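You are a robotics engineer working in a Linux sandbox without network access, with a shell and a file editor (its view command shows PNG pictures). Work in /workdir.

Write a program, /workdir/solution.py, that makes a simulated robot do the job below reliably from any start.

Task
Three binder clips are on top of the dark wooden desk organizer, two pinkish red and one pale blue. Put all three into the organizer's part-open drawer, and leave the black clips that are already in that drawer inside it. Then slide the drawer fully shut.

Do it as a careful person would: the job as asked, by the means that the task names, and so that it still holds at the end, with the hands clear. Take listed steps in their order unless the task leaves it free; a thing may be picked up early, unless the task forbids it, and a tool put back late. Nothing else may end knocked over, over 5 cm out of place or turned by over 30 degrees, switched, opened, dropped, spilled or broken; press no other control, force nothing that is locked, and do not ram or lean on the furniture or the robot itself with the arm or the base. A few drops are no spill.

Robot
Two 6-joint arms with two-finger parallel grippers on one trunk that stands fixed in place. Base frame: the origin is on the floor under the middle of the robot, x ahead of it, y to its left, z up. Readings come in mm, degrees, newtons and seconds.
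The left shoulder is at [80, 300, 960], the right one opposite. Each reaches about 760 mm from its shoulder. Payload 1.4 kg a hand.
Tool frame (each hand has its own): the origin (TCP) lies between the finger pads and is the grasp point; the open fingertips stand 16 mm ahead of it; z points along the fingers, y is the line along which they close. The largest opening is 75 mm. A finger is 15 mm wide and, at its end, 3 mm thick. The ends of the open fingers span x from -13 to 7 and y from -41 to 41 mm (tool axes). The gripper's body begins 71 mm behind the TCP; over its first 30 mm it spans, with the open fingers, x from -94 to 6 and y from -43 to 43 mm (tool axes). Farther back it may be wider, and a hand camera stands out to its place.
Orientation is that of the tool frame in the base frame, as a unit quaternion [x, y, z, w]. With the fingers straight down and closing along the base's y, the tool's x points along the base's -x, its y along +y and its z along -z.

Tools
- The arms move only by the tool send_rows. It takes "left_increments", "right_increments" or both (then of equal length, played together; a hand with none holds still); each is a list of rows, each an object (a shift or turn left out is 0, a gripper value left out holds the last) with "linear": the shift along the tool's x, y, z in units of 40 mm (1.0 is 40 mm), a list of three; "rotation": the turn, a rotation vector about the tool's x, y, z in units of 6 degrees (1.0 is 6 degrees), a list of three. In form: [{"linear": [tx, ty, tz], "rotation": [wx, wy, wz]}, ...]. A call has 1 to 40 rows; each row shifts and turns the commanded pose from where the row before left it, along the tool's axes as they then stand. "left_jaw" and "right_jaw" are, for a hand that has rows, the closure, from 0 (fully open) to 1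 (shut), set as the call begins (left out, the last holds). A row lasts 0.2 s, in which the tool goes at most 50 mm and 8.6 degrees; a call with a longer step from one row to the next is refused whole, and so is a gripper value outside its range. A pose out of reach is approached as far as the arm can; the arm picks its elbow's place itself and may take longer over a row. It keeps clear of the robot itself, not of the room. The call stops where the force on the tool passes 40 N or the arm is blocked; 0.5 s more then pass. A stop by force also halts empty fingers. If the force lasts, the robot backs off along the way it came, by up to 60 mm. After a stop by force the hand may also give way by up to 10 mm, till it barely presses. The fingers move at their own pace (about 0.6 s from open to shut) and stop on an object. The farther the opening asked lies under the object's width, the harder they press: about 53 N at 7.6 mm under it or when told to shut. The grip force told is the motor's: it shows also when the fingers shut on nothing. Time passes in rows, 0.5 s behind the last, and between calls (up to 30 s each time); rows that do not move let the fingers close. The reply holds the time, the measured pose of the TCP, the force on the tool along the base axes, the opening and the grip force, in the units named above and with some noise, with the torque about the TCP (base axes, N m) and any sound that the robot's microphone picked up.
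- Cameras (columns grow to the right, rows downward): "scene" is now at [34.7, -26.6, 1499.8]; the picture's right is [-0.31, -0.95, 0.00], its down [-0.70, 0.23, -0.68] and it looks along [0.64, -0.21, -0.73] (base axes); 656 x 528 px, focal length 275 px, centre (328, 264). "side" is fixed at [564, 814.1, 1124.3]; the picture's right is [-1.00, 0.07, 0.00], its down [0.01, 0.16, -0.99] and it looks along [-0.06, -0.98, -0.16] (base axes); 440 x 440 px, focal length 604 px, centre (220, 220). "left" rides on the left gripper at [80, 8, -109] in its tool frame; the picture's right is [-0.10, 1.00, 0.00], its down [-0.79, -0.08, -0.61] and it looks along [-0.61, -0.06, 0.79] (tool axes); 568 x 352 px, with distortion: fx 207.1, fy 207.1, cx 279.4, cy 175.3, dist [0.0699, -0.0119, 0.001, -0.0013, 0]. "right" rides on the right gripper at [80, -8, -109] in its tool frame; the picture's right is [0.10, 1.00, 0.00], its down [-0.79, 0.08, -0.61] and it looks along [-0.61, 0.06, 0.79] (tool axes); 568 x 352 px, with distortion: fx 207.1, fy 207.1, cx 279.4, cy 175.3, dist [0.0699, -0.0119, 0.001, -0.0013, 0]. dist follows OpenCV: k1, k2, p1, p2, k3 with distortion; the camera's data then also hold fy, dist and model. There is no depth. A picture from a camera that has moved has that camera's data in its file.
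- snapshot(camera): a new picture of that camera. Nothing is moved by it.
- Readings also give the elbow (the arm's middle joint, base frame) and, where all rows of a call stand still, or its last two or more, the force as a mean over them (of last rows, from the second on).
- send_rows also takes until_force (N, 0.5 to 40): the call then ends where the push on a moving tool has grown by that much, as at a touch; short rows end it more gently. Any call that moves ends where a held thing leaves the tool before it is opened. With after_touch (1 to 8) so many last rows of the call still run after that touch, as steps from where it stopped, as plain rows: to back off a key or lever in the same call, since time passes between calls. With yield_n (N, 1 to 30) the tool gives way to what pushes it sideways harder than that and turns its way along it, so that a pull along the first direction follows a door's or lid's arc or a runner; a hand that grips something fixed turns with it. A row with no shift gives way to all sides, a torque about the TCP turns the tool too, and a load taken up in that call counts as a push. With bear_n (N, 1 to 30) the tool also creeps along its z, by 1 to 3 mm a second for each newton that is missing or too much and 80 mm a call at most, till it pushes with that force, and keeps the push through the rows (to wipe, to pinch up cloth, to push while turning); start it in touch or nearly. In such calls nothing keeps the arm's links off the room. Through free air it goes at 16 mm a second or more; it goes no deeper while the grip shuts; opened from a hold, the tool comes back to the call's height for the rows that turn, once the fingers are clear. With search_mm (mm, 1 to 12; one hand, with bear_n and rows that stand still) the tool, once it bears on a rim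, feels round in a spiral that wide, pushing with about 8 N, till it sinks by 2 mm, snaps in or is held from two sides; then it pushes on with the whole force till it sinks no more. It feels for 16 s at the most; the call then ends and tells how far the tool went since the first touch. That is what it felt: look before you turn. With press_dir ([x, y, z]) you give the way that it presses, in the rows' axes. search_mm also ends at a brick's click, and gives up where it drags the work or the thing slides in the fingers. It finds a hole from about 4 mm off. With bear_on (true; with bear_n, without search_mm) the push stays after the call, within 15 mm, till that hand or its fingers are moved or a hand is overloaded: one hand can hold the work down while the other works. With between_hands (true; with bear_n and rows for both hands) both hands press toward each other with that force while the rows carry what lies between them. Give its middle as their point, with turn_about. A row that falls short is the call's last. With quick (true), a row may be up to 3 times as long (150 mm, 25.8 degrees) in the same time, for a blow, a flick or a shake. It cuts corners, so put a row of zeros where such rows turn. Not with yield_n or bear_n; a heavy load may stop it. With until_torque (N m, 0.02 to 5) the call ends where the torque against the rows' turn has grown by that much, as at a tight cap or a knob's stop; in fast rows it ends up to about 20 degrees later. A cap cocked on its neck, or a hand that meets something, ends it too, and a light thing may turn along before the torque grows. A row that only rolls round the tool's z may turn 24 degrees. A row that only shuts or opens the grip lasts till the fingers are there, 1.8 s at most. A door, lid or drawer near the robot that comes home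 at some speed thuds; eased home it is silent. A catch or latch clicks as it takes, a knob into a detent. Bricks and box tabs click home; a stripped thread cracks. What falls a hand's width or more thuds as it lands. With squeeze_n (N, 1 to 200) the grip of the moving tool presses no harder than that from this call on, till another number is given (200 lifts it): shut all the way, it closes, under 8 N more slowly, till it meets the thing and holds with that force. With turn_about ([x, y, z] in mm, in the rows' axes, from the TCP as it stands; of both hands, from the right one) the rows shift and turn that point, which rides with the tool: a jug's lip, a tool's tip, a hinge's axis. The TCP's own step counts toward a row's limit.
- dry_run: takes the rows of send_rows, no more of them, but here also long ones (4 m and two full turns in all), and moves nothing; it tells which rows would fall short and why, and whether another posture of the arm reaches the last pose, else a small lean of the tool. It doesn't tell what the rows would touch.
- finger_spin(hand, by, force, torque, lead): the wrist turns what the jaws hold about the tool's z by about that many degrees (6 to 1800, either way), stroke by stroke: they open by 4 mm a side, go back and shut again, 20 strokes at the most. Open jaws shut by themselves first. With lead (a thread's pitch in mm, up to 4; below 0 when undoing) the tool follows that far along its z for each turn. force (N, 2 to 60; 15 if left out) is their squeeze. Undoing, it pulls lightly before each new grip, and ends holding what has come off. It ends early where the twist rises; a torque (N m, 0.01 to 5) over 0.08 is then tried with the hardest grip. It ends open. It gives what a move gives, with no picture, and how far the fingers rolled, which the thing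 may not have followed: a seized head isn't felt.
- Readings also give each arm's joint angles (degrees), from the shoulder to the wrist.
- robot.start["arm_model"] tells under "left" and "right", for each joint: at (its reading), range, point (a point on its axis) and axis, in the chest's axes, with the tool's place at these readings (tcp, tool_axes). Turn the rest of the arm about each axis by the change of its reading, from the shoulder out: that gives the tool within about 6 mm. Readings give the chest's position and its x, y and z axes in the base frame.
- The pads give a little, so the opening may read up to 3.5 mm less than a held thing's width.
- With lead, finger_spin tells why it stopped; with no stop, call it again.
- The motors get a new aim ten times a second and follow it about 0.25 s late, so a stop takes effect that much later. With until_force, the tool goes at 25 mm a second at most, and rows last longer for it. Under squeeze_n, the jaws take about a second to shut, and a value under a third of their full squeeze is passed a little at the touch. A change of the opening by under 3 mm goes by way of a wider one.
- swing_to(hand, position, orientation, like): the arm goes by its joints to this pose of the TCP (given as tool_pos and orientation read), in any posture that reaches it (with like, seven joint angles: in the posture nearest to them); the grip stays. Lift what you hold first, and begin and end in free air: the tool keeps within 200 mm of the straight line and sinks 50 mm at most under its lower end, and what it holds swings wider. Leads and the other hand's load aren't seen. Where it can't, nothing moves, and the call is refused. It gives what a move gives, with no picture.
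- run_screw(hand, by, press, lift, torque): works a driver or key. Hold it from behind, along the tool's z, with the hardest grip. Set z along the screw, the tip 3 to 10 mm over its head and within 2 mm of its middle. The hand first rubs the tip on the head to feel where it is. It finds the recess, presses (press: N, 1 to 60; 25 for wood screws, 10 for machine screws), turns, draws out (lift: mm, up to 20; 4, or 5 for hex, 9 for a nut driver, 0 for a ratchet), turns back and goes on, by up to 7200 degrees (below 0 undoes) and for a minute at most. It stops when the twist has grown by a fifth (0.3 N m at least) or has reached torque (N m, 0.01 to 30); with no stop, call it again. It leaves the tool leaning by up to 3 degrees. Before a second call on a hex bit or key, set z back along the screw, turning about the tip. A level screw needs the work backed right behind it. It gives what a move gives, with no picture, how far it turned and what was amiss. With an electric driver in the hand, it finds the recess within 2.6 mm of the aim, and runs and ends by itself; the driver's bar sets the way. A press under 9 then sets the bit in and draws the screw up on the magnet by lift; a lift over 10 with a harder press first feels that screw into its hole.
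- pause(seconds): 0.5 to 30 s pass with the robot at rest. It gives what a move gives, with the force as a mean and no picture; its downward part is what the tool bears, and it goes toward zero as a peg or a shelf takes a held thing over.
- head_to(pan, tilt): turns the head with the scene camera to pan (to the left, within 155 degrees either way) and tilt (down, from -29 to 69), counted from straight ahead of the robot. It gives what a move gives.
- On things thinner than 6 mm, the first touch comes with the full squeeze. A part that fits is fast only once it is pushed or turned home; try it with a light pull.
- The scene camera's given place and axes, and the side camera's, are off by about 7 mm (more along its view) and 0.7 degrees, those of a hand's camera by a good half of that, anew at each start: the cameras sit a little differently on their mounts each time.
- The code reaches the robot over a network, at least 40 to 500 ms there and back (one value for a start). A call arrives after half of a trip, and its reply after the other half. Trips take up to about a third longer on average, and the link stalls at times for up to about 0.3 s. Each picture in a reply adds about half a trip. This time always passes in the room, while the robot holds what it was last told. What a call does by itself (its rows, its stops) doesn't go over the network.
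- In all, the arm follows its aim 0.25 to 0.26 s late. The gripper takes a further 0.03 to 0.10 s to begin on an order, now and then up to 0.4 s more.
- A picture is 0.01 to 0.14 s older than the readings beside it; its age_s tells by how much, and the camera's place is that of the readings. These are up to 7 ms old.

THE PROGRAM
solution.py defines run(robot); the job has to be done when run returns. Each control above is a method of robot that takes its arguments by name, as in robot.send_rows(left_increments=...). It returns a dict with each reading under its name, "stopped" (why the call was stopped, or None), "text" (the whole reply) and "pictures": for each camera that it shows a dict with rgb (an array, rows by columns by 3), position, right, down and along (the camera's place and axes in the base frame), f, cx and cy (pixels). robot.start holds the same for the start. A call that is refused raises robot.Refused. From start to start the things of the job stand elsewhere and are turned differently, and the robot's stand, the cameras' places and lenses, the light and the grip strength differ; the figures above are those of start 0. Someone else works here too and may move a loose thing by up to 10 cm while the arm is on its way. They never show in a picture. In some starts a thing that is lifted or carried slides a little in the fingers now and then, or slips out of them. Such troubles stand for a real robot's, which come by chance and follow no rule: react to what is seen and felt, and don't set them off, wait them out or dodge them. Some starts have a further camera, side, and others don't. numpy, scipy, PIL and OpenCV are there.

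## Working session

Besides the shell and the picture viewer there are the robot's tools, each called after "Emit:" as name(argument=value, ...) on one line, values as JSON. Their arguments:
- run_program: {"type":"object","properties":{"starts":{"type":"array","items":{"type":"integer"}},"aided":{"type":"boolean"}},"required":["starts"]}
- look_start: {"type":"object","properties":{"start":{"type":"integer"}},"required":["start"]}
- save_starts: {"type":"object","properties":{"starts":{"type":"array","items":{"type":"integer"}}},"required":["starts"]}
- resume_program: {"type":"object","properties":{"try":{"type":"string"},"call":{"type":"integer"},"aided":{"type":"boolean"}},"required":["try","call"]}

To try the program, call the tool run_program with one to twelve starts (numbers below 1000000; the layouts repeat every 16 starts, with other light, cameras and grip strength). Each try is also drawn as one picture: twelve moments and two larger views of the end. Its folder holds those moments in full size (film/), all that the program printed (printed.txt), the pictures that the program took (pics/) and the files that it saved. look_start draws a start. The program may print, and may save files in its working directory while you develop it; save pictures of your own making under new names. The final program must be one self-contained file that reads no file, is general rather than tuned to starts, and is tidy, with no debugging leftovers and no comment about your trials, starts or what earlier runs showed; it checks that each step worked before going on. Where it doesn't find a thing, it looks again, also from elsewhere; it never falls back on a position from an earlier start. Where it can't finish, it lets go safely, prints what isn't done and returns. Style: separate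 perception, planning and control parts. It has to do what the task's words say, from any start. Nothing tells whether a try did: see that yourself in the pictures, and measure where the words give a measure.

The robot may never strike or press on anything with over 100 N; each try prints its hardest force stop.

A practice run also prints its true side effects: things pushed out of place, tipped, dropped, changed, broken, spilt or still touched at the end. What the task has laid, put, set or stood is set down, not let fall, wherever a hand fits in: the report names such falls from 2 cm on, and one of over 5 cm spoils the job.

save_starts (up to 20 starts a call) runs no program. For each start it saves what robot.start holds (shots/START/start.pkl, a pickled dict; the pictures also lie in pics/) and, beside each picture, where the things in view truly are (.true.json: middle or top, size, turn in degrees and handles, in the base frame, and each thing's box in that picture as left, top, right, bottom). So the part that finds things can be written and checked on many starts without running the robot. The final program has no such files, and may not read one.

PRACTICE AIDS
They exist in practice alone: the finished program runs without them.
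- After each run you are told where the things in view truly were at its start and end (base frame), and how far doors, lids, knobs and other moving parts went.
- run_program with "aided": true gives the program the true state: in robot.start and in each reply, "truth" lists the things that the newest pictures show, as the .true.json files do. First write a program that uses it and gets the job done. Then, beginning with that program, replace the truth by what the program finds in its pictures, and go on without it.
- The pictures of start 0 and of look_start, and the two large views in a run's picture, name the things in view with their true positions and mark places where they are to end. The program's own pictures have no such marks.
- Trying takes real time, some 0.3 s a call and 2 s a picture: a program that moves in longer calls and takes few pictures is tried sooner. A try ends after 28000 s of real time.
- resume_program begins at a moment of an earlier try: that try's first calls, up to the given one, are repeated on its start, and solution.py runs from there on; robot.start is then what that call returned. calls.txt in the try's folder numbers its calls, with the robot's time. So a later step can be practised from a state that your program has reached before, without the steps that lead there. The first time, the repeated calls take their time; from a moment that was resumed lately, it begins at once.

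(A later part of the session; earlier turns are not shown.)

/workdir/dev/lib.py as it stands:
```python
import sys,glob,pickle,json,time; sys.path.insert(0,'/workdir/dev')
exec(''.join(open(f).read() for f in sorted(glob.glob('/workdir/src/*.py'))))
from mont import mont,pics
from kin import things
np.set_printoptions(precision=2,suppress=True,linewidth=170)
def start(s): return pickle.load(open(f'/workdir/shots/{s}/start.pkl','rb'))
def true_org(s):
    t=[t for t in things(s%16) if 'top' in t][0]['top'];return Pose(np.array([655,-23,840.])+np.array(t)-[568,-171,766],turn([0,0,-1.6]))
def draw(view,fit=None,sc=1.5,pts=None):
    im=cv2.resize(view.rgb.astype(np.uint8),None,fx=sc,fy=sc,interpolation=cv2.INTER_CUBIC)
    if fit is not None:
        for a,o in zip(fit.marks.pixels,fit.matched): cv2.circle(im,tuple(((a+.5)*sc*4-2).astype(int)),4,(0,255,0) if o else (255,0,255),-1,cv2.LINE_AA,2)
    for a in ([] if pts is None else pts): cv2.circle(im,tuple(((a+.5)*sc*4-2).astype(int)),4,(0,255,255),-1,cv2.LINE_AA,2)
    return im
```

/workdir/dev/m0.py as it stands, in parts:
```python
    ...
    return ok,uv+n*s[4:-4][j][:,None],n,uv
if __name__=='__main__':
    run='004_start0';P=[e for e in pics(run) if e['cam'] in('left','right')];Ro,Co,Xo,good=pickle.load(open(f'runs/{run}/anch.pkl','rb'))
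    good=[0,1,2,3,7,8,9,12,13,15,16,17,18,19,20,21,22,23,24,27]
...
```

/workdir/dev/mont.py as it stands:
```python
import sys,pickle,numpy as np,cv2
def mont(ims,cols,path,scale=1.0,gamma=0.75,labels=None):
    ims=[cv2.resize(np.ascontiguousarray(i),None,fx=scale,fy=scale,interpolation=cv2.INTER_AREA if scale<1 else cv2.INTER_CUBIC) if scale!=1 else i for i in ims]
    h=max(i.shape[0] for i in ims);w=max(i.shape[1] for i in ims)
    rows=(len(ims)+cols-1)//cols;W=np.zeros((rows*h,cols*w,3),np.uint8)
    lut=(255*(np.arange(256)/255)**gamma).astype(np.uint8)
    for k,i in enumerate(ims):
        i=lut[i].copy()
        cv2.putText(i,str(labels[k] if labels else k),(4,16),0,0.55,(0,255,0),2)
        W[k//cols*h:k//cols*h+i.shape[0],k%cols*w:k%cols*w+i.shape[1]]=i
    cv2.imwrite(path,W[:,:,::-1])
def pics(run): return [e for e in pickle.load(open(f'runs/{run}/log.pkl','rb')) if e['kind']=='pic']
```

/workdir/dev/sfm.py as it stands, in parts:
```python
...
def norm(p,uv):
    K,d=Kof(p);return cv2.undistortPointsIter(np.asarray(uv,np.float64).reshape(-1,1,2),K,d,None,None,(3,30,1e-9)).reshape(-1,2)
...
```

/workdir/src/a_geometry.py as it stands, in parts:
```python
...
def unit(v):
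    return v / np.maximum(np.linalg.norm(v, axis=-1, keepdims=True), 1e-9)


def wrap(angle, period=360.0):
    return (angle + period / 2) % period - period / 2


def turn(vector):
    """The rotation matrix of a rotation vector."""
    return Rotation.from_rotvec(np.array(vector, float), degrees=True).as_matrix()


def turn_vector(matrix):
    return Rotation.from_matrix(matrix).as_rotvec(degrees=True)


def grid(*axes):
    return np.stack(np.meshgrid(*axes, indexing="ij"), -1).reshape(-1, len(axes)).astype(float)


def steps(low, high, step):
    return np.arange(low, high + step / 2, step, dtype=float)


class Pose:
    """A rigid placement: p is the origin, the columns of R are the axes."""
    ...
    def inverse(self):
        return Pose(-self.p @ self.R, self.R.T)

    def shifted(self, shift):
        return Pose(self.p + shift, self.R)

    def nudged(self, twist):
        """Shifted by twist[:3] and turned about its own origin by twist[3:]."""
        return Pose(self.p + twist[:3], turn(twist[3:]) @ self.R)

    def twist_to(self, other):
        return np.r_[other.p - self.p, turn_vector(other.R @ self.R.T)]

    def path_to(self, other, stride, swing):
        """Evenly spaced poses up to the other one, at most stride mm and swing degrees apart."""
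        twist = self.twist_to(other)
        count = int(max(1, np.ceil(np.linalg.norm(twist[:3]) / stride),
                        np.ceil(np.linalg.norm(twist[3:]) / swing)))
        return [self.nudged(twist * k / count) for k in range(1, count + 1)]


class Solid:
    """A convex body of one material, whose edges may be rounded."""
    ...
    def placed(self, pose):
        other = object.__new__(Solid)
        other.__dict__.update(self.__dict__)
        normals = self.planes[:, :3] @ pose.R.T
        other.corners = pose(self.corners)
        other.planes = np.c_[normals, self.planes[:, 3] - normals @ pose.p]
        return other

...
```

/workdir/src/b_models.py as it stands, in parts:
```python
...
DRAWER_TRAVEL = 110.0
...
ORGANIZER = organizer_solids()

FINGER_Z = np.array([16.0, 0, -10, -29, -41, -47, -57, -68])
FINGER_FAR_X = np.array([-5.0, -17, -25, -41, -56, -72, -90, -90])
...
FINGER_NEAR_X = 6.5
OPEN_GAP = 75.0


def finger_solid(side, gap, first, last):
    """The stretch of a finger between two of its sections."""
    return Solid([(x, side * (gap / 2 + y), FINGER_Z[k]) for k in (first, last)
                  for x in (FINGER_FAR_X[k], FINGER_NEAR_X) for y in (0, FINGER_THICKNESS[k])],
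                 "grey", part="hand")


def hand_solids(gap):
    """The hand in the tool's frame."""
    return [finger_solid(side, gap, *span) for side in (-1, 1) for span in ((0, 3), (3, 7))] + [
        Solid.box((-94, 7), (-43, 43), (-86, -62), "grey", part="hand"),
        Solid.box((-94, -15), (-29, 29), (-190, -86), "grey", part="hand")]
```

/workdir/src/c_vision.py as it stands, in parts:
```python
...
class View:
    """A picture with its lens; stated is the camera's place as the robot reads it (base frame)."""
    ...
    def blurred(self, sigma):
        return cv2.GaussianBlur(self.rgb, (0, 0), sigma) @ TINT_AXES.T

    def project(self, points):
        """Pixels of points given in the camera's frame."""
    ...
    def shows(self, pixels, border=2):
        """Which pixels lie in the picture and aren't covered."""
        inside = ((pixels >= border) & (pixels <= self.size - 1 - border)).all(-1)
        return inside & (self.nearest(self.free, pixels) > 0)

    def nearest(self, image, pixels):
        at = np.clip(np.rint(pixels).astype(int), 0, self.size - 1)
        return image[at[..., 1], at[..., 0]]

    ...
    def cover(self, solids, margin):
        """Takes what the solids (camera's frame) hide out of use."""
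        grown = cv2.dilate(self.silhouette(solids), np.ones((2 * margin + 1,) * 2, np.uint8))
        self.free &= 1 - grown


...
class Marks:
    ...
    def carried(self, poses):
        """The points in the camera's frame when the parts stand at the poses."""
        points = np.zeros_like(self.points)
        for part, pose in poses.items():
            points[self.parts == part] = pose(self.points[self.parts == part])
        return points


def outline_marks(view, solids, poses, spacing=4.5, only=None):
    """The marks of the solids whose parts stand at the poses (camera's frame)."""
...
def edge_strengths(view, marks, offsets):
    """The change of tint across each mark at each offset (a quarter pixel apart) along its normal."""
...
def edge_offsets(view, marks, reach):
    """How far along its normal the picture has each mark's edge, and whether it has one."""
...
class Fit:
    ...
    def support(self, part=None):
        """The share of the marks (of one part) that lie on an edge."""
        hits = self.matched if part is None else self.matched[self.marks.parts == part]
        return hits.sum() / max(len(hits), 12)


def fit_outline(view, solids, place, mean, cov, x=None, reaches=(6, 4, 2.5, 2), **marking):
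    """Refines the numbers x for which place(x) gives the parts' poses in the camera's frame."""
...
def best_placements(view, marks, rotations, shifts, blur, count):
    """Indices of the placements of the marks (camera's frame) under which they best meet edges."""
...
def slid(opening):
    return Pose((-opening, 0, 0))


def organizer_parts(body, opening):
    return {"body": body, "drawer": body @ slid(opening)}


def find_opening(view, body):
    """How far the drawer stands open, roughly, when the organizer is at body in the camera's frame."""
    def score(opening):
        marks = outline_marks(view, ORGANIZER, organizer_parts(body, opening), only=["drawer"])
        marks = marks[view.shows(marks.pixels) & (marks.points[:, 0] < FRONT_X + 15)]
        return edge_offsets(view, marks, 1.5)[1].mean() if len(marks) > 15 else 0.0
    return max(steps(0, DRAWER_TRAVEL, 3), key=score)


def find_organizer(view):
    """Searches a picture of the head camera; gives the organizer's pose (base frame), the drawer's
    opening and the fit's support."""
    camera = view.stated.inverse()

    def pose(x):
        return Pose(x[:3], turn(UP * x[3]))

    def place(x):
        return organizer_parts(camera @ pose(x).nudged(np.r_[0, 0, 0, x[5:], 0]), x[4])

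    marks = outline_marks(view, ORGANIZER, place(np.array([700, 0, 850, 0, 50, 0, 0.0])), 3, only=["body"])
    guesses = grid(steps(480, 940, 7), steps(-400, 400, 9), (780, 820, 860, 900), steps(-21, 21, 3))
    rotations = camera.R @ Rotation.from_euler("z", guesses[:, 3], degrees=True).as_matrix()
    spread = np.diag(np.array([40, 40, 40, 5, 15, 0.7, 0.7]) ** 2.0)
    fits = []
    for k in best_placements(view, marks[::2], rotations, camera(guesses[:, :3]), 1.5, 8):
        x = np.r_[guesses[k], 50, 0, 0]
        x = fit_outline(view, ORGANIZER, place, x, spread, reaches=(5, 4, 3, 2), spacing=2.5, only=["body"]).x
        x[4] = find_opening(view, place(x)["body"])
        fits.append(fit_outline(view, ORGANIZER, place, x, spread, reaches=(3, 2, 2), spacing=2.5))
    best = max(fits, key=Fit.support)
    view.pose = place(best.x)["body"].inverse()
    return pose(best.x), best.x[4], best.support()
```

```bash
cd /workdir; python3 - <<'E'
s=open('src/b_models.py').read()
a=s.index('FINGER_Z =')
s=s[:a]+'''OPEN_GAP = 75.0
# Sections through a finger in the tool's frame: z, far x, near x, thickness.
FINGER = np.array([(16, -7.0, 5.2, 2.7), (-14, -29, 7.5, 5.9), (-35, -46, 8, 13.2), (-45, -64, 8, 17),
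                   (-53, -90, 8, 21), (-68, -90, 8, 25)])
PAD_GIVE = 0.6


def finger_solids(gap, stretches):
    """Both fingers from their tips on, so many stretches between sections."""
    return [Solid([(x, side * (gap / 2 + PAD_GIVE + y), z) for z, far, near, thickness in FINGER[k:k + 2]
                   for x in (far, near) for y in (0, thickness)], "grey", part="hand")
            for side in (-1, 1) for k in range(stretches)]


def hand_solids(gap):
    """The hand in the tool's frame, without its camera."""
    return finger_solids(gap, len(FINGER) - 1) + [
        Solid.box((-94, 8), (-43, 43), (-86, -60), "grey", part="hand"),
        Solid.box((-94, -15), (-29, 29), (-190, -86), "grey", part="hand")]


'''
open('src/b_models.py','w').write(s)
s=open('src/c_vision.py').read()
s=s.replace("grid(steps(480, 940, 7), steps(-400, 400, 9), (780, 820, 860, 900), steps(-21, 21, 3))","grid(steps(480, 940, 9), steps(-400, 400, 14), (790, 840, 890), steps(-20, 20, 4))").replace("marks[::2], rotations, camera(guesses[:, :3]), 1.5, 8)","marks[::3], rotations, camera(guesses[:, :3]), 1.8, 5)").replace("steps(0, DRAWER_TRAVEL, 3)","steps(0, DRAWER_TRAVEL, 5)").replace("marks, 1.5)[1].mean()","marks, 2)[1].mean()")
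open('src/c_vision.py','w').write(s)
E
cat > src/b_zlinkage.py <<'E'
class Linkage:
    """An arm's links, for tool poses in the organizer's frame."""

    UPPER, FORE, FORE_BEND, WRIST, SHOULDER_OUT = 264.0, 252.2, 13.8, 74.0, 20.0
    TOOL = np.array([44.0, 0.0, 166.3])
    LOW = np.array([-120.0, -80, 14, -85, 8, -113])
    HIGH = np.array([120.0, 112, 168, 85, 172, 113])

    def __init__(self, start, side, organizer):
        points = np.array(start["arm_model"][side]["point"])
        chest = Pose(start["chest position"], np.array(start["chest axes"]).T)
        self.root = organizer.inverse() @ chest @ Pose((*points[0, :2], points[1, 2]))

    def solve(self, p, R):
        """Joint angles, the stretch left in the arm, and the joints' points and axes."""
        p, R = self.root.inverse()(p), self.root.R.T @ R
        wrist, z = p - R @ self.TOOL, R[..., 2]
        out = unit(wrist * [1, 1, 0])
        across = np.cross(UP, out)
        pitch = np.arctan2((z * out).sum(-1), -z[..., 2])[..., None]
        link, ahead = np.sin(pitch) * out - np.cos(pitch) * UP, np.cos(pitch) * out + np.sin(pitch) * UP
        shoulder, knuckle = self.SHOULDER_OUT * out, wrist - self.WRIST * link
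        span = np.linalg.norm(knuckle - shoulder, axis=-1)

        def corner(a, b, opposite):
            return np.arccos(np.clip((a * a + b * b - opposite ** 2) / (2 * a * b), -1, 1))

        rise = np.arctan2(knuckle[..., 2], ((knuckle - shoulder) * out).sum(-1)) + corner(self.UPPER, span, self.FORE)
        elbow = shoulder + self.UPPER * (np.cos(rise)[..., None] * out + np.sin(rise)[..., None] * UP)
        lean = 90 - np.degrees(rise)
        bend = np.degrees(corner(self.UPPER, self.FORE, span)) - self.FORE_BEND
        joints = np.stack([np.degrees(np.arctan2(out[..., 1], out[..., 0])), lean, 180 - bend,
                           bend - lean - np.degrees(pitch[..., 0]),
                           np.degrees(np.arccos(np.clip((z * across).sum(-1), -1, 1))),
                           np.degrees(np.arctan2((R[..., 0] * np.cross(ahead, z)).sum(-1),
                                                 -(R[..., 0] * ahead).sum(-1)))], -1)
        points = np.stack([0 * out, shoulder, elbow, knuckle, wrist, wrist], -2)
        axes = np.stack([0 * out + UP, across, across, across, -ahead, z], -2)
        return joints, self.UPPER + self.FORE - span, self.root(points), axes @ self.root.R.T

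    def spare(self, p, R):
        """How much room is left to the nearest limit, in mm of stretch or degrees of a joint."""
        joints, stretch, _, _ = self.solve(p, R)
        inside = np.minimum(joints - self.LOW, self.HIGH - joints)
        inside[..., 2] = self.HIGH[2] - joints[..., 2]
        return np.minimum(stretch, 2 * inside.min(-1))


E
cat > src/d_sight.py <<'E'
# ======================================================================================
# Perception: where a hand truly is
# ======================================================================================

def find_fingers(views, stated):
    """The tool's pose in its camera's frame, from pictures of the open fingers; and the support."""
    fingers = finger_solids(OPEN_GAP, 3)
    marks = outline_marks(views[0], fingers, {"hand": stated}, 2.5)
    marks = marks[marks.points[:, 2] > FINGER[2, 0]]
    shifts = grid(steps(-10, 10, 1), steps(-10, 10, 1), steps(-18, 18, 1.5))
    pixels = views[0].project(stated(marks.points) + shifts[:, None])
    score = 0
    for view in views:
        tint = view.blurred(1.0)
        change = view.nearest(tint, pixels + 1.5 * marks.normals) - view.nearest(tint, pixels - 1.5 * marks.normals)
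        score = score + np.tanh(np.linalg.norm(change, axis=-1) / 30).mean(1)
    twist = np.r_[shifts[score.argmax()], 0, 0, 0]
    prior = np.diag(1 / np.array([4, 4, 6, 0.4, 0.4, 0.4]) ** 2)
    offsets = steps(-2, 2, 0.25)
    for _ in range(3):
        marks.pixels = views[0].project(stated.nudged(twist)(marks.points))
        strength = sum(np.sqrt(np.linalg.norm(edge_strengths(view, marks, offsets), axis=2)) for view in views)
        misses = offsets[strength.argmax(1)]
        slopes = np.array([((views[0].project(stated.nudged(twist + nudge)(marks.points)) - marks.pixels)
                            * marks.normals).sum(1) for nudge in 0.01 * np.eye(6)]).T / 0.01
        weights = (np.abs(misses) < 2) / (1 + misses ** 2)
        twist += np.linalg.solve(slopes.T @ (slopes * weights[:, None]) + prior,
                                 slopes.T @ (weights * misses) - prior @ twist)
    return stated.nudged(twist), np.mean(np.abs(misses) < 1)


class Calibration:
    """How an arm's true pose differs from its readings, as a Kalman filter over its pictures.

    The state holds offsets of the six joints, a twist of the arm's root, a twist of the tool,
    and a passing twist for play in the joints, which fades as the arm moves on."""

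    SPREAD = np.array([1.0, 2, 2.5, 4, 4, 4, 14, 14, 16, 1, 1, 1, 6, 6, 6, 0.5, 0.5, 0.5,
                       1.5, 3, 2, 0.3, 0.25, 0.3])
    FADING = 70.0

    def __init__(self, linkage):
        self.linkage = linkage
        self.state = np.zeros(len(self.SPREAD))
        self.cov = np.diag(self.SPREAD ** 2)
        self.anchor = None

    def kept(self, read):
        """The share of each number of the state that holds at the pose."""
        shares = np.ones(len(self.state))
        if self.anchor is not None:
            way = self.anchor.twist_to(read) * [1, 1, 1, 3, 3, 3]
            shares[-6:] = np.exp(-np.linalg.norm(way) / self.FADING)
        return shares

    def effects(self, read):
        """The twist of the tool for each number of the state."""
        _, _, points, axes = self.linkage.solve(read.p, read.R)
        rad, none = np.pi / 180, np.zeros((3, 3))
        return np.block([[rad * np.cross(axes, read.p - points), axes], [np.eye(3), none],
                         [rad * np.cross(np.eye(3), read.p), np.eye(3)],
                         [read.R.T, none], [none, read.R.T], [np.eye(6)]]).T

    def true(self, read):
        return read.nudged(self.effects(read) @ (self.kept(read) * self.state))

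    def reading(self, true):
        """What the arm reads when it truly is at the pose."""
        read = true
        for _ in range(4):
            read = read.nudged(self.true(read).twist_to(true))
        return read

    def move_to(self, read):
        shares = self.kept(read) * np.r_[np.ones(len(self.state) - 6), np.full(6, 0.9)]
        self.state = shares * self.state
        self.cov = np.outer(shares, shares) * self.cov + np.diag((1 - shares ** 2) * self.SPREAD ** 2)
        self.anchor = read

    def doubt(self, read):
        """The standard deviation of the tool's place."""
        effects = self.effects(read)[:3]
        return float(np.sqrt(np.linalg.eigvalsh(effects @ self.cov @ effects.T)[-1]))


def locate(view, read, calibration, in_camera, opening, opening_doubt, search):
    """Fits the organizer to a hand camera's picture; the fit's numbers are the calibration's state
    and the drawer's opening. With search, it begins with a hunt over the camera's turn."""
    effects = calibration.effects(read)
    mean = np.r_[calibration.state, opening]
    cov = np.diag(np.r_[0 * calibration.state, opening_doubt ** 2])
    cov[:-1, :-1] = calibration.cov

    def place(x):
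        return organizer_parts(in_camera @ read.nudged(effects @ x[:-1]).inverse(), x[-1])

    if not search:
        return fit_outline(view, ORGANIZER, place, mean, cov), place
    poses = place(mean)
    marks = outline_marks(view, ORGANIZER, poses)
    marks = replace(marks, points=marks.carried(poses))
    marks = marks[(np.abs(marks.pixels - view.centre) < view.size / 2 + 30).all(1)]
    guesses = grid(steps(-11, 11, 1), steps(-11, 11, 1), steps(-10.5, 10.5, 1.5))
    rotations = Rotation.from_rotvec(guesses, degrees=True).as_matrix()
    gain = cov[:, :-1] @ effects.T @ np.linalg.inv(effects @ calibration.cov @ effects.T)
    fits = []
    for k in best_placements(view, marks, rotations, 0 * guesses, 2.0, 5):
        tool = (Pose(R=rotations[k]) @ poses["body"]).inverse() @ in_camera
        x = mean + gain @ (read.twist_to(tool) - effects @ calibration.state)
        fits.append(fit_outline(view, ORGANIZER, place, mean, cov, x, reaches=(9, 7, 6, 4, 3, 2, 2)))
    return max(fits, key=Fit.support), place


E
cat > dev/replay.py <<'E'
exec(open('dev/lib.py').read())
def replay(run,s,verbose=True):
    P=pics(run);st=start(s)
    org,op,sup=find_organizer(View([e for e in P if e['cam']=='scene'][0]['pic']));print('head',true_org(s).twist_to(org),op,sup)
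    out=[]
    for h in('left','right'):
        E=[e for e in P if e['cam']==h]
        if not E: continue
        cal=Calibration(Linkage(st,h,org));stated=View(E[0]['pic']).stated.inverse()@Pose(E[0]['p'],E[0]['R'])
        inc,sup=find_fingers([View(e['pic']) for e in E[:2]],stated);print(h,stated.twist_to(inc),sup)
        for k,e in enumerate(E):
            t=time.time();v=View(e['pic']);v.cover([s_.placed(inc) for s_ in hand_solids(e['gap'])],3);read=org.inverse()@v.stated@stated
            cal.move_to(read);pred=cal.true(read);d0=cal.doubt(read)
            fit,place=locate(v,read,cal,inc,op,3 if k==0 else .5,k==0)
            cal.state,cal.cov,op=fit.x[:-1],fit.cov[:-1,:-1],fit.x[-1];v.pose=place(fit.x)['body'].inverse()
            if verbose: print(h,k,len(fit.marks),round(fit.support(),2),pred.twist_to(v.pose@inc),round(d0,1),round(cal.doubt(read),1),round(op,1),round(time.time()-t,1))
            out.append(dict(e,view=v,fit=fit,read=read,true=v.pose@inc,inc=inc,link=cal.linkage,org=org))
        print(cal.state[:18])
    return out
if __name__=='__main__':
    out=replay('004_start0',0)
    Ro,Co,d=pickle.load(open('runs/004_start0/anch2.pkl','rb'))
    print(np.array([np.r_[k,Pose(Co[k],Ro[k]).twist_to(out[k]['view'].pose)] for k in (0,1,2,3,7,8,9,12,15,17,19,21,23,27)]))
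E
python3 dev/replay.py
```

```text
head [  3.17  -1.99 -20.63   0.     0.     0.42] 80.84289743227211 0.723404255319149
left [ 0.22 -4.22  2.71 -0.28 -0.17 -0.08] 0.8629032258064516
left 0 217 0.62 [ -2.48   2.96 -26.33   1.02   2.26   2.3 ] 28.2 2.0 79.7 4.0
left 1 219 0.65 [ 1.   -2.92  0.24 -0.06  0.09 -0.17] 4.2 1.0 79.9 0.3
left 2 236 0.63 [ 3.13  4.05 -0.64  0.1   0.21  0.07] 4.1 0.7 80.2 0.4
left 3 83 0.81 [ 2.63 -2.63 -1.79 -0.02  0.22 -0.24] 4.2 1.8 80.2 0.4
left 4 88 0.59 [ 0.9  -1.75 -0.15  0.06  0.15 -0.  ] 4.2 2.3 80.2 0.5
left 5 65 0.48 [-0.59  1.92 -0.6   0.22  0.06  0.02] 3.3 2.3 80.2 0.3
left 6 140 0.52 [ 0.62 -0.02 -1.11  0.16  0.22  0.08] 3.8 1.1 80.0 0.4
left 7 282 0.87 [ 2.65  3.77 -0.38  0.21  0.36 -0.02] 3.6 0.6 80.0 0.4
left 8 190 0.66 [-1.05 -1.36  1.75 -0.26 -0.24 -0.  ] 3.9 0.9 79.9 0.3
left 9 173 0.76 [ 1.03  2.04  0.48 -0.2  -0.15 -0.02] 3.7 0.7 79.9 0.4
left 10 215 0.71 [ 0.55  2.25 -0.31  0.19  0.18 -0.02] 3.5 0.7 80.2 0.4
left 11 218 0.64 [-0.75  1.74 -0.73 -0.    0.   -0.26] 3.1 0.6 80.3 0.5
left 12 271 0.83 [ 0.98 -2.24 -0.31  0.14 -0.03 -0.29] 3.6 0.7 80.2 0.3
left 13 288 0.82 [-0.08 -0.65  0.97  0.03 -0.08 -0.1 ] 3.5 1.1 80.3 0.3
left 14 219 0.65 [-0.33 -1.26  1.25  0.03 -0.04 -0.16] 3.1 1.2 80.1 0.3
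[  0.46   1.07  -0.34   3.44  -0.1   -1.72  15.3   -2.64 -13.47   0.35  -0.9    0.17   3.45  -0.25   1.43   0.13  -0.24  -0.03]
right [-1.86 -0.19  2.74 -0.54  0.1  -0.01] 0.905511811023622
right 0 268 0.75 [  1.74   1.51 -15.37  -0.58  -4.43   5.01] 28.1 2.0 80.1 3.8
right 1 308 0.77 [-0.43 -1.6  -1.8  -0.04  0.07  0.  ] 4.2 0.8 79.9 0.4
right 2 280 0.69 [-1.18  1.59 -0.35 -0.04 -0.01  0.3 ] 3.5 0.6 79.9 0.4
right 3 228 0.59 [-0.13  0.08 -0.46  0.01  0.06  0.2 ] 3.6 0.7 80.0 0.4
right 4 264 0.74 [ 0.66 -0.79 -1.03 -0.24 -0.12 -0.02] 3.6 0.5 80.0 0.4
right 5 212 0.71 [-1.51  0.95  0.97 -0.14  0.09 -0.  ] 4.1 1.0 80.2 0.4
right 6 314 0.72 [-0.92  1.12  0.46 -0.13  0.05  0.11] 3.5 0.5 80.2 0.5
right 7 309 0.67 [ 1.05 -0.72  0.63 -0.04  0.03 -0.16] 3.3 0.6 80.3 0.4
right 8 255 0.62 [ 0.29 -0.06  0.1  -0.   -0.02 -0.2 ] 3.4 0.6 80.3 0.3
right 9 373 0.68 [-0.8   1.49  0.16 -0.1  -0.17  0.2 ] 3.2 0.7 80.1 0.4
right 10 169 0.76 [ 1.22 -2.01 -1.09 -0.18 -0.14 -0.23] 3.5 0.9 80.1 0.4
right 11 139 0.76 [-1.52  1.02 -0.72 -0.11 -0.03 -0.01] 3.2 1.4 80.1 0.4
right 12 156 0.76 [ 0.71 -2.23 -1.69 -0.18  0.09 -0.07] 3.2 1.0 80.1 0.4
right 13 177 0.53 [ 0.68  3.95  0.61  0.23 -0.07  0.15] 4.4 1.3 80.1 0.4
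right 14 195 0.7 [-0.77  0.48  0.32 -0.05  0.48  0.02] 3.7 0.9 80.1 0.4
right 15 270 0.77 [ 0.35 -0.68  0.39  0.16 -0.1  -0.22] 3.2 1.1 80.0 0.3
[ 0.25  1.14  0.09 -4.06 -0.34 -4.96 -9.43 -1.89 -4.49  0.03 -1.29  0.1   1.47  0.42  0.62  0.21 -0.38 -0.08]
[[ 0.   -2.54 -1.4  -1.18  0.05 -0.35  0.01]
 [ 1.   -1.52 -1.49 -1.05  0.01 -0.31  0.12]
 [ 2.   -0.57  0.02 -0.43 -0.08 -0.07 -0.13]
 [ 3.    0.38 -0.49 -1.75 -0.02 -0.21  0.18]
 [ 7.    0.44 -0.66 -0.75 -0.03  0.02  0.  ]
 [ 8.    0.63  2.47  0.36 -0.19  0.37 -0.1 ]
 [ 9.   -1.02 -0.04 -0.23 -0.27 -0.2  -0.08]
 [12.   -0.1  -0.92 -0.63  0.01  0.03  0.03]
 [15.    1.55  0.37 -0.2  -0.04  0.25 -0.08]
 [17.    0.99  0.39  0.35 -0.06  0.3  -0.09]
 [19.    0.69  0.18 -0.5  -0.05  0.07 -0.03]
 [21.    0.69  0.46  0.48 -0.03  0.3  -0.12]
 [23.    0.54  0.21  0.74  0.02  0.3  -0.07]
 [27.    0.76  0.01 -1.3  -0.06 -0.1  -0.03]]
```

```bash
cd /workdir; cat > /tmp/t.py <<'E'
exec(open('dev/replay.py').read().split("if __name__")[0])
import os
out=replay('004_start0',0,False)
O=true_org(0).inverse()
TR=[([618,109,840],41,-2,'red'),([587,21,840],41,-131,'red'),([673,59,840],32,-47,'blue')]
ims=[]
def prism(L,w,h,col): return Solid([(x,y,z) for x in(-L/2,L/2) for y,z in((-w/2,0),(w/2,0),(0,h))],col,0,'clip')
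best={}
for w in (17,18,19,20,21,22):
  for h in (16,17,18,19,20):
    tot=[]
    for k,j in ((1,1),(2,0),(2,1),(4,0),(6,0),(6,2),(10,0),(10,1),(10,2),(11,1),(7,0),(17,1),(25,1)):
        c,L,a,col=TR[j];v=out[k]['view'];cam=v.pose.inverse();x0=np.r_[O(c),a+1.6]
        place=lambda x:{'body':cam,'drawer':cam@slid(80),'clip':cam@Pose(x[:3],turn(UP*x[3]))}
        S=ORGANIZER+[prism(L,w,h,col)]
        f=fit_outline(v,[ORGANIZER[0],S[-1]],place,x0,np.diag([2,2,1,2.])**2,reaches=(4,2,2),spacing=2,only=['clip'])
        m=outline_marks(v,[ORGANIZER[0],S[-1]],place(f.x),2,['clip']);m=m[v.shows(m.pixels)];o,ok=edge_offsets(v,m,2);tot.append(np.minimum(abs(o)+~ok,1).mean())
        if (w,h)==(20,18):
            print(k,j,f.x-x0)
            if (k,j) in((4,0),(6,0),(10,0),(10,2),(11,1),(6,2)):
                H=np.array([(sx*x,sy*y,z) for sx in(1,-1) for sy in(1,-1) for x,y,z in((5,10,36),(10,2,17))])
                im=draw(v,f,5,v.project(place(f.x)['clip'](H)));c_=(f.marks.pixels.mean(0)*5).astype(int)+[0,60];im=np.pad(im,((300,300),(300,300),(0,0)));ims.append(im[c_[1]+50:c_[1]+550,c_[0]+25:c_[0]+575])
    best[w,h]=np.mean(tot)
print(sorted(best.items(),key=lambda t:t[1])[:5])
mont(ims,3,'v/a.png')
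E
python3 /tmp/t.py
```

```text
head [  3.17  -1.99 -20.63   0.     0.     0.42] 80.84289743227211 0.723404255319149
left [ 0.22 -4.22  2.71 -0.28 -0.17 -0.08] 0.8629032258064516
[  0.46   1.07  -0.34   3.44  -0.1   -1.72  15.3   -2.64 -13.47   0.35  -0.9    0.17   3.45  -0.25   1.43   0.13  -0.24  -0.03]
right [-1.86 -0.19  2.74 -0.54  0.1  -0.01] 0.905511811023622
[ 0.25  1.14  0.09 -4.06 -0.34 -4.96 -9.43 -1.89 -4.49  0.03 -1.29  0.1   1.47  0.42  0.62  0.21 -0.38 -0.08]
1 1 [-0.79 -0.8   0.29 -0.1 ]
2 0 [ 0.11  0.01  0.27 -0.1 ]
2 1 [-0.97 -0.73  0.32 -0.15]
4 0 [ 0.19 -2.97  0.2   0.04]
6 0 [ 0.07 -1.47  0.22 -0.66]
6 2 [-0.44 -2.29  0.46 -0.78]
10 0 [ 0.02  0.83  0.35 -0.64]
10 1 [-0.47  0.29 -0.   -0.6 ]
10 2 [-0.05 -0.09  0.22 -0.14]
11 1 [-0.11  0.61  0.13 -0.55]
7 0 [-0.07  0.77  0.3  -0.86]
17 1 [-0.04  1.4   0.6   0.28]
25 1 [-0.47  1.38  0.07 -0.78]
[((21, 18), np.float64(0.22326516909268695)), ((21, 19), np.float64(0.24745587943812009)), ((22, 18), np.float64(0.2876238910773545)), ((20, 19), np.float64(0.3081090378052391)), ((21, 17), np.float64(0.3519004157753257))]
```

View /workdir/v/a.png

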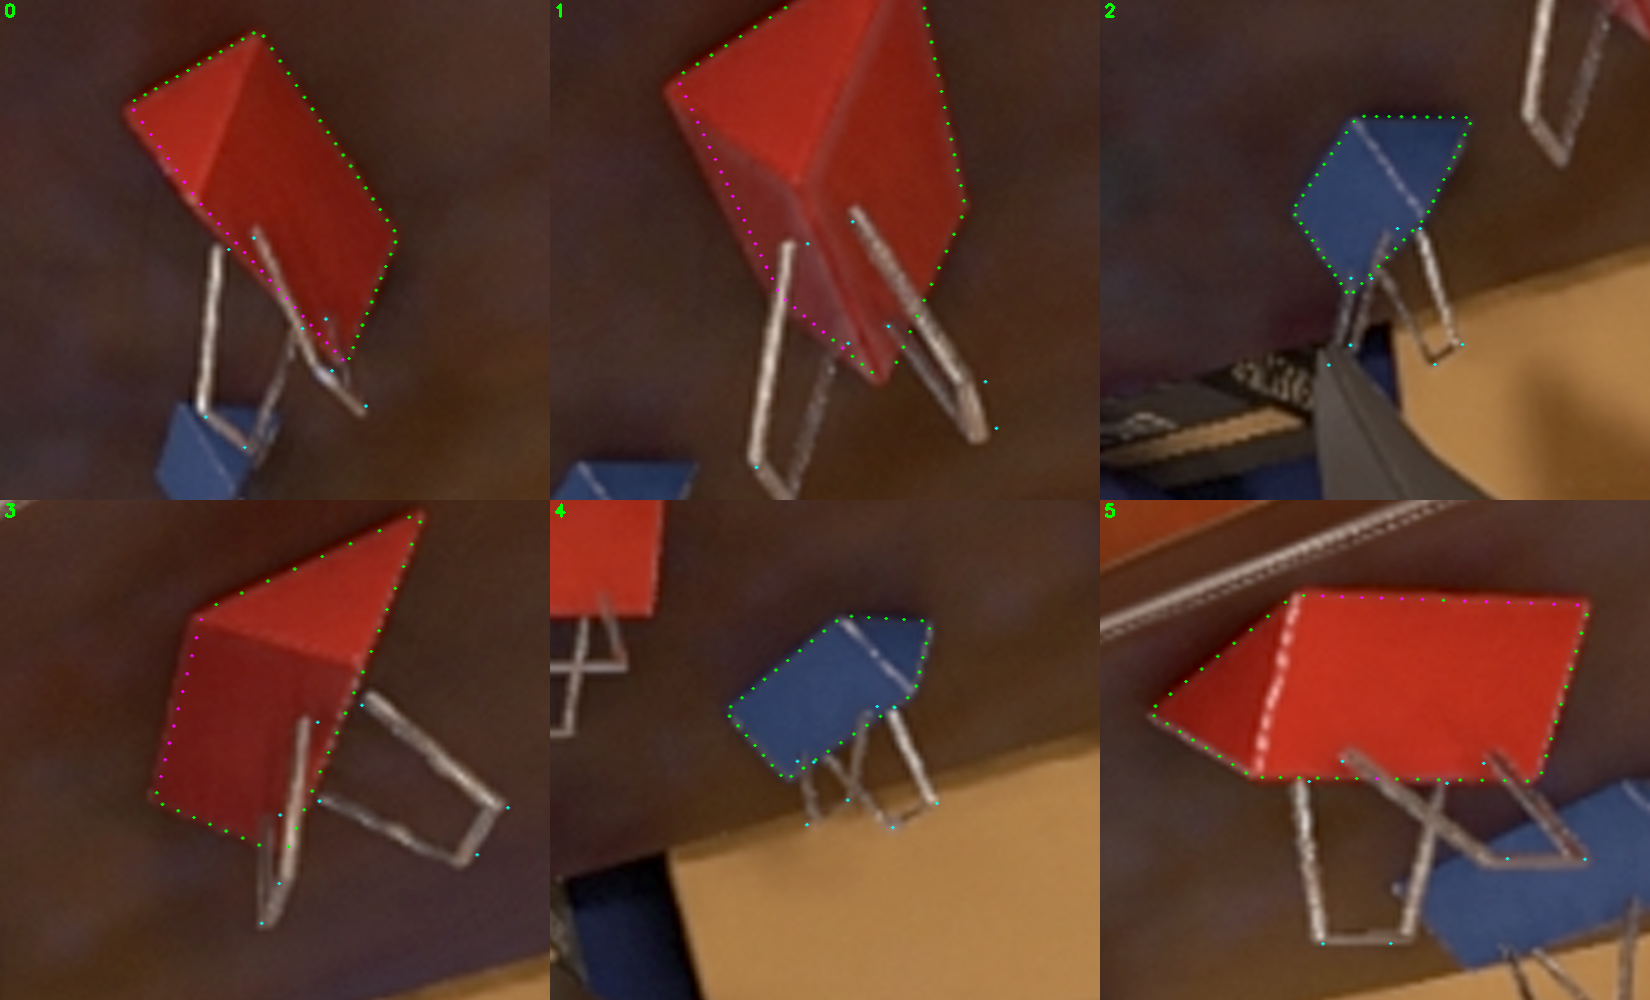

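```bash
cd /workdir; cat > src/g_control.py <<'E'
# ======================================================================================
# Control
# ======================================================================================

def tool_axes(heading, tilt, lean=0.0):
    """The tool pointing down, its fingers tilted toward the heading and leaning to one side."""
    angles = np.stack(np.broadcast_arrays(heading, -np.asarray(tilt, float), lean), -1)
    return Rotation.from_euler("ZYX", angles, degrees=True).as_matrix() * [-1, 1, -1]


class Arm:
    """One arm, moved by its readings (base frame)."""

    def __init__(self, robot, side):
        self.robot, self.side = robot, side
        self.note(robot.start)
        self.aim = self.read

    def note(self, reply):
        self.read = Pose(reply[f"{self.side}_tool_pos"],
                         Rotation.from_quat(reply[f"{self.side}_orientation"]).as_matrix())
        self.gap = float(reply[f"{self.side}_finger_gap"])
        self.force = np.array(reply[f"{self.side}_force"], float)

    def send(self, aims, **options):
        """Plays the aims as rows; gives the reason if the arm was stopped on the way."""
        for first in range(0, len(aims), 40):
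            rows = []
            for aim in aims[first:first + 40]:
                step = self.aim.inverse() @ aim
                rows.append({"linear": (step.p / 40).tolist(), "rotation": (turn_vector(step.R) / 6).tolist()})
                self.aim = aim
            reply = self.robot.send_rows(**{f"{self.side}_increments": rows}, **options)
            self.note(reply)
            if reply["stopped"]:
                self.aim = self.read
                return reply["stopped"]
        return None

    def travel(self, aim, stride=30.0, **options):
        return self.send(self.aim.path_to(aim, stride, stride / 5), **options)

    def set_gap(self, gap, **options):
        closure = float(np.clip(1 - gap / OPEN_GAP, 0, 1))
        return self.send([self.aim] * 4, **{f"{self.side}_jaw": closure}, **options)


E
cat > dev/ph.py <<'E'
import pickle
LOG=[]
class H(Arm):
    def setup(s,org,op):
        s.org=org;s.op=op;s.cal=Calibration(Linkage(s.robot.start,s.side,org));s.inc=None
        s.stated=View(s.robot.start['pictures'][s.side]).stated.inverse()@s.read
    def pose(s): return s.cal.true(s.org.inverse()@s.read)
    def go(s,pose,settle=0,stride=30,**kw):
        want=s.org@s.cal.reading(pose)
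        st=s.travel(want if not settle else s.aim.nudged(s.read.twist_to(want)) if np.linalg.norm(s.read.p-want.p)<60 else want,stride,**kw)
        for k in range(settle):
            e=s.read.twist_to(want)
            if st or (np.linalg.norm(e[:3])<1.3 and np.linalg.norm(e[3:])<1): break
            st=s.travel(s.aim.nudged(e),10)
        if st: print('STOP',st)
        return st
    def look(s,tag='',fitit=True):
        r=s.robot.snapshot(camera=s.side);v=View(r['pictures'][s.side]);first=s.inc is None
        LOG.append(dict(kind='pic',tag=tag,h=s.side,cam=s.side,p=s.read.p,R=s.read.R,gap=s.gap,pic=r['pictures'][s.side],truth=r.get('truth')))
        if first: s.inc,_=find_fingers([v,View(s.robot.start['pictures'][s.side])],s.stated)
        v.cover([x.placed(s.inc) for x in hand_solids(s.gap)],3);read=s.org.inverse()@v.stated@s.stated
        s.cal.move_to(read);fit,place=locate(v,read,s.cal,s.inc,s.op,3 if first else .5,first)
        if fitit: s.cal.state,s.cal.cov,s.op=fit.x[:-1],fit.cov[:-1,:-1],fit.x[-1]
        LOG[-1].update(true=(s.pose().p,s.pose().R),inc=(s.inc.p,s.inc.R))
        return r
    def side_pic(s,tag):
        r=s.robot.snapshot(camera='side');LOG.append(dict(kind='pic',tag=tag,h=s.side,cam='side',pic=r['pictures']['side']));return r
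def boot(robot):
    L,R=H(robot,'left'),H(robot,'right')
    R.travel(R.aim.shifted([0,0,max(0,1000-R.aim.p[2])]));R.travel(Pose([280,-400,1010],tool_axes(-20,10)))
    robot.head_to(pan=0,tilt=48);r=robot.snapshot(camera='scene');LOG.append(dict(kind='pic',cam='scene',pic=r['pictures']['scene']))
    org,op,sup=find_organizer(View(r['pictures']['scene']))
    L.setup(org,op);R.setup(org,op)
    T=[t for t in robot.start['truth'] if 'top' in t][0]['top'];O=Pose(np.array([655,-23,840.])+np.array(T)-[568,-171,766],turn([0,0,-1.6])).inverse()
    return L,R,O
def tclip(r,O,near):
    c=min((t for t in r['truth'] if t['name']=='binder clip'),key=lambda t:np.linalg.norm(O(t['centre'])[:2]-near[:2]))
    return O(c['centre']),c['yaw']+1.6,c['tilt'],c['size']
def save(): pickle.dump(LOG,open('log.pkl','wb'))
np.set_printoptions(precision=1,suppress=True)
E
cat > dev/e2.py <<'E'
def run(robot):
    L,R,O=boot(robot)
    for p,y,t in (([-170,170,160],0,20),([-100,140,110],-20,28)):
        L.go(Pose(p,tool_axes(y,t)));r=L.look()
    a=O([618,109,858]);b=O([587,21,858])
    def trial(tag,near,heading,tilt,z,sq,rel=None):
        r=L.look(tag);c,yaw,_,_=tclip(r,O,near)
        if rel is not None: heading=wrap(yaw+rel,180)
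        g=Pose([c[0],c[1],z],tool_axes(heading,tilt))
        L.go(g.shifted([0,0,45]));L.look();L.go(g.shifted([0,0,8]),2,12);L.look();L.go(g,3,8);L.look(tag+' pre');e=g.twist_to(L.pose())
        L.set_gap(0,squeeze_n=sq);L.send([L.aim]*3);gap=L.gap;r=L.look(tag+' shut',False);c1=tclip(r,O,c)
        L.go(g.shifted([0,0,35]),0,10);r=L.look(tag+' up',False);c2=tclip(r,O,c);gap2=L.gap;L.side_pic(tag);p2=L.pose().p
        L.go(g.shifted([0,0,1]),2,8);L.set_gap(75);L.go(g.shifted([0,0,60]),0,15);r=L.look(tag+' after');c3=tclip(r,O,c)
        print(tag,'c',c,yaw,'head',heading,'err',e,'\n  shut',gap,c1[:3],'\n  up',gap2,c2[:3],'tcp',p2,'\n  after',c3[:3]);return c3[0]
    try:
        b=trial('end',b,0,34,17,20,90)
        b=trial('end+20',b,0,34,17,20,110)
        a=trial('face low',a,0,34,18,20,0)
        a=trial('face handles',a,0,36,34,20,0)
        a=trial('face -25',a,0,36,18,20,-25)
        a=trial('face mid full',a,0,36,24,200,0)
    finally: save()
E
cat src/*.py dev/ph.py dev/e2.py > solution.py
```

```text
(no output)
```

Emit:
run_program(starts=[0], aided=true)

```text
start 0: the program ran to its end; ended at 158 s after 137 calls; force stops 0; side effects: none; picture: runs/005_start0/film.png
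truly, at the start (base frame, mm): binder clip middle [618.0, 109.0, 858.0], turned -2.0 degrees; clip drawer top [568.0, -171.0, 766.0], turned -92.0 degrees; binder clip middle [673.0, 59.0, 858.0], turned -47.0 degrees; binder clip middle [587.0, 21.0, 858.0], turned -131.0 degrees; clip drawer middle [539.0, -170.0, 782.0], slid to 80.0 (shut 0.0, open 110.0); glasses case lid middle [607.0, -127.0, 870.0], turned to -0.0 degrees (shut 0.0, open 100.0); glasses case middle [607.0, -127.0, 850.0], turned -88.0 degrees; binder clip middle [560.0, -201.0, 784.0], turned -10.0 degrees; binder clip middle [563.0, -81.0, 784.0], turned -90.0 degrees; binder clip middle [582.0, -141.0, 784.0], turned -50.0 degrees; binder clip middle [579.0, -261.0, 784.0], turned 30.0 degrees; stamp drawer middle [627.0, 128.0, 782.0], slid to 0.0 (shut 0.0, open 110.0)
truly, at the end (base frame, mm): binder clip middle [625.0, 111.0, 858.0], turned -25.0 degrees; clip drawer top [568.0, -171.0, 766.0], turned -92.0 degrees; binder clip middle [673.0, 59.0, 858.0], turned -47.0 degrees; binder clip middle [585.0, 15.0, 858.0], turned -131.0 degrees; clip drawer middle [539.0, -170.0, 782.0], slid to 80.0 (shut 0.0, open 110.0); stamp drawer middle [627.0, 128.0, 782.0], slid to 0.0 (shut 0.0, open 110.0); desk organizer middle [655.0, -23.0, 798.0], turned -92.0 degrees; glasses case lid middle [607.0, -127.0, 870.0], turned to -0.0 degrees (shut 0.0, open 100.0); binder clip middle [563.0, -81.0, 784.0], turned -90.0 degrees; glasses case middle [607.0, -127.0, 850.0], turned -88.0 degrees; berry box middle [900.0, 140.0, 978.0], turned -91.0 degrees; tied cable bundle middle [899.0, 83.0, 989.0], turned -38.0 degrees; plastic document sleeve middle [905.0, 145.0, 901.0], turned -87.0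 degrees; old modem middle [900.0, 205.0, 974.0], turned -86.0 degrees; binder clip middle [582.0, -141.0, 784.0], turned -50.0 degrees; shipping carton middle [915.0, 168.0, 825.0], turned -90.0 degrees
truly, parts that move: clip drawer slides from 0 (shut) to 110 (open) mm: 80 at the start, 80 to 80 on the way, 80 at the end; glasses case lid turns from 0 (shut) to 100 (open) degrees: -0 at the start, -0 to -0 on the way, -0 at the end; stamp drawer slides from 0 (shut) to 110 (open) mm: 0 at the start, 0 to 0 on the way, 0 at the end
end c [-69.2  42.1  18. ] -129.4 head -39.400000000000006 err [ 0.6 -3.1  4.  -0.3 -0.4  0. ] 
  shut 15.8 (array([-70.2,  41.1,  18. ]), -129.4, 0) 
  up 15.8 (array([-75.3,  43.9,  48. ]), -129.4, 1) tcp [-70.9  39.8  53.4] 
  after (array([-69.2,  42.1,  18. ]), -130.4, 0)
end+20 c [-69.2  42.1  18. ] -130.4 head -20.400000000000006 err [-0.4 -0.4 -0.4  0.4  0.2  0.2] 
  shut 29.9 (array([-72.,  36.,  21.]), -129.4, 3) 
  up 29.9 (array([-75.1,  36.9,  48. ]), -129.4, 3) tcp [-71.5  43.   50.6] 
  after (array([-71.,  36.,  18.]), -129.4, 0)
face low c [-40.7 130.9  18. ] -0.3999999999999999 head -0.4000000000000057 err [-0.1 -0.1  2.2 -0.1 -0.2 -0.2] 
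  shut 17.2 (array([-40.7, 131.9,  19. ]), -0.3999999999999999, 0) 
  up 17.2 (array([-40.7, 131.9,  51. ]), -0.3999999999999999, 0) tcp [-39.9 130.9  56.5] 
  after (array([-37.6, 130. ,  18. ]), -0.3999999999999999, 0)
face handles c [-37.6 130.   18. ] -0.3999999999999999 head -0.4000000000000057 err [ 0.3  0.2 -0.4  0.  -0.2 -0.2] 
  shut 17.5 (array([-37.6, 129. ,  18. ]), -0.3999999999999999, 0) 
  up 17.5 (array([-38.6, 130. ,  52. ]), -0.3999999999999999, 0) tcp [-37.8 131.4  71.7] 
  after (array([-37.6, 130. ,  18. ]), -0.3999999999999999, 0)
face -25 c [-37.6 130.   18. ] -0.3999999999999999 head -25.400000000000006 err [ 0.2 -0.8 -1.5  0.4 -0.  -0.1] 
  shut 17.5 (array([-36.7, 132. ,  18. ]), -24.4, 0) 
  up 17.5 (array([-37.7, 132. ,  50. ]), -23.4, 1) tcp [-39.3 130.4  50.3] 
  after (array([-35.7, 132.1,  18. ]), -23.4, 0)
face mid full c [-35.7 132.1  18. ] -23.4 head -23.400000000000006 err [ 0.2  0.2 -1.6  0.   0.   0.2] 
  shut 17.1 (array([-35.8, 134.1,  19. ]), -23.4, 0) 
  up 17.1 (array([-34.7, 133.1,  51. ]), -23.4, 0) tcp [-35.2 133.7  56.5] 
  after (array([-33.7, 133.1,  18. ]), -23.4, 0)
```

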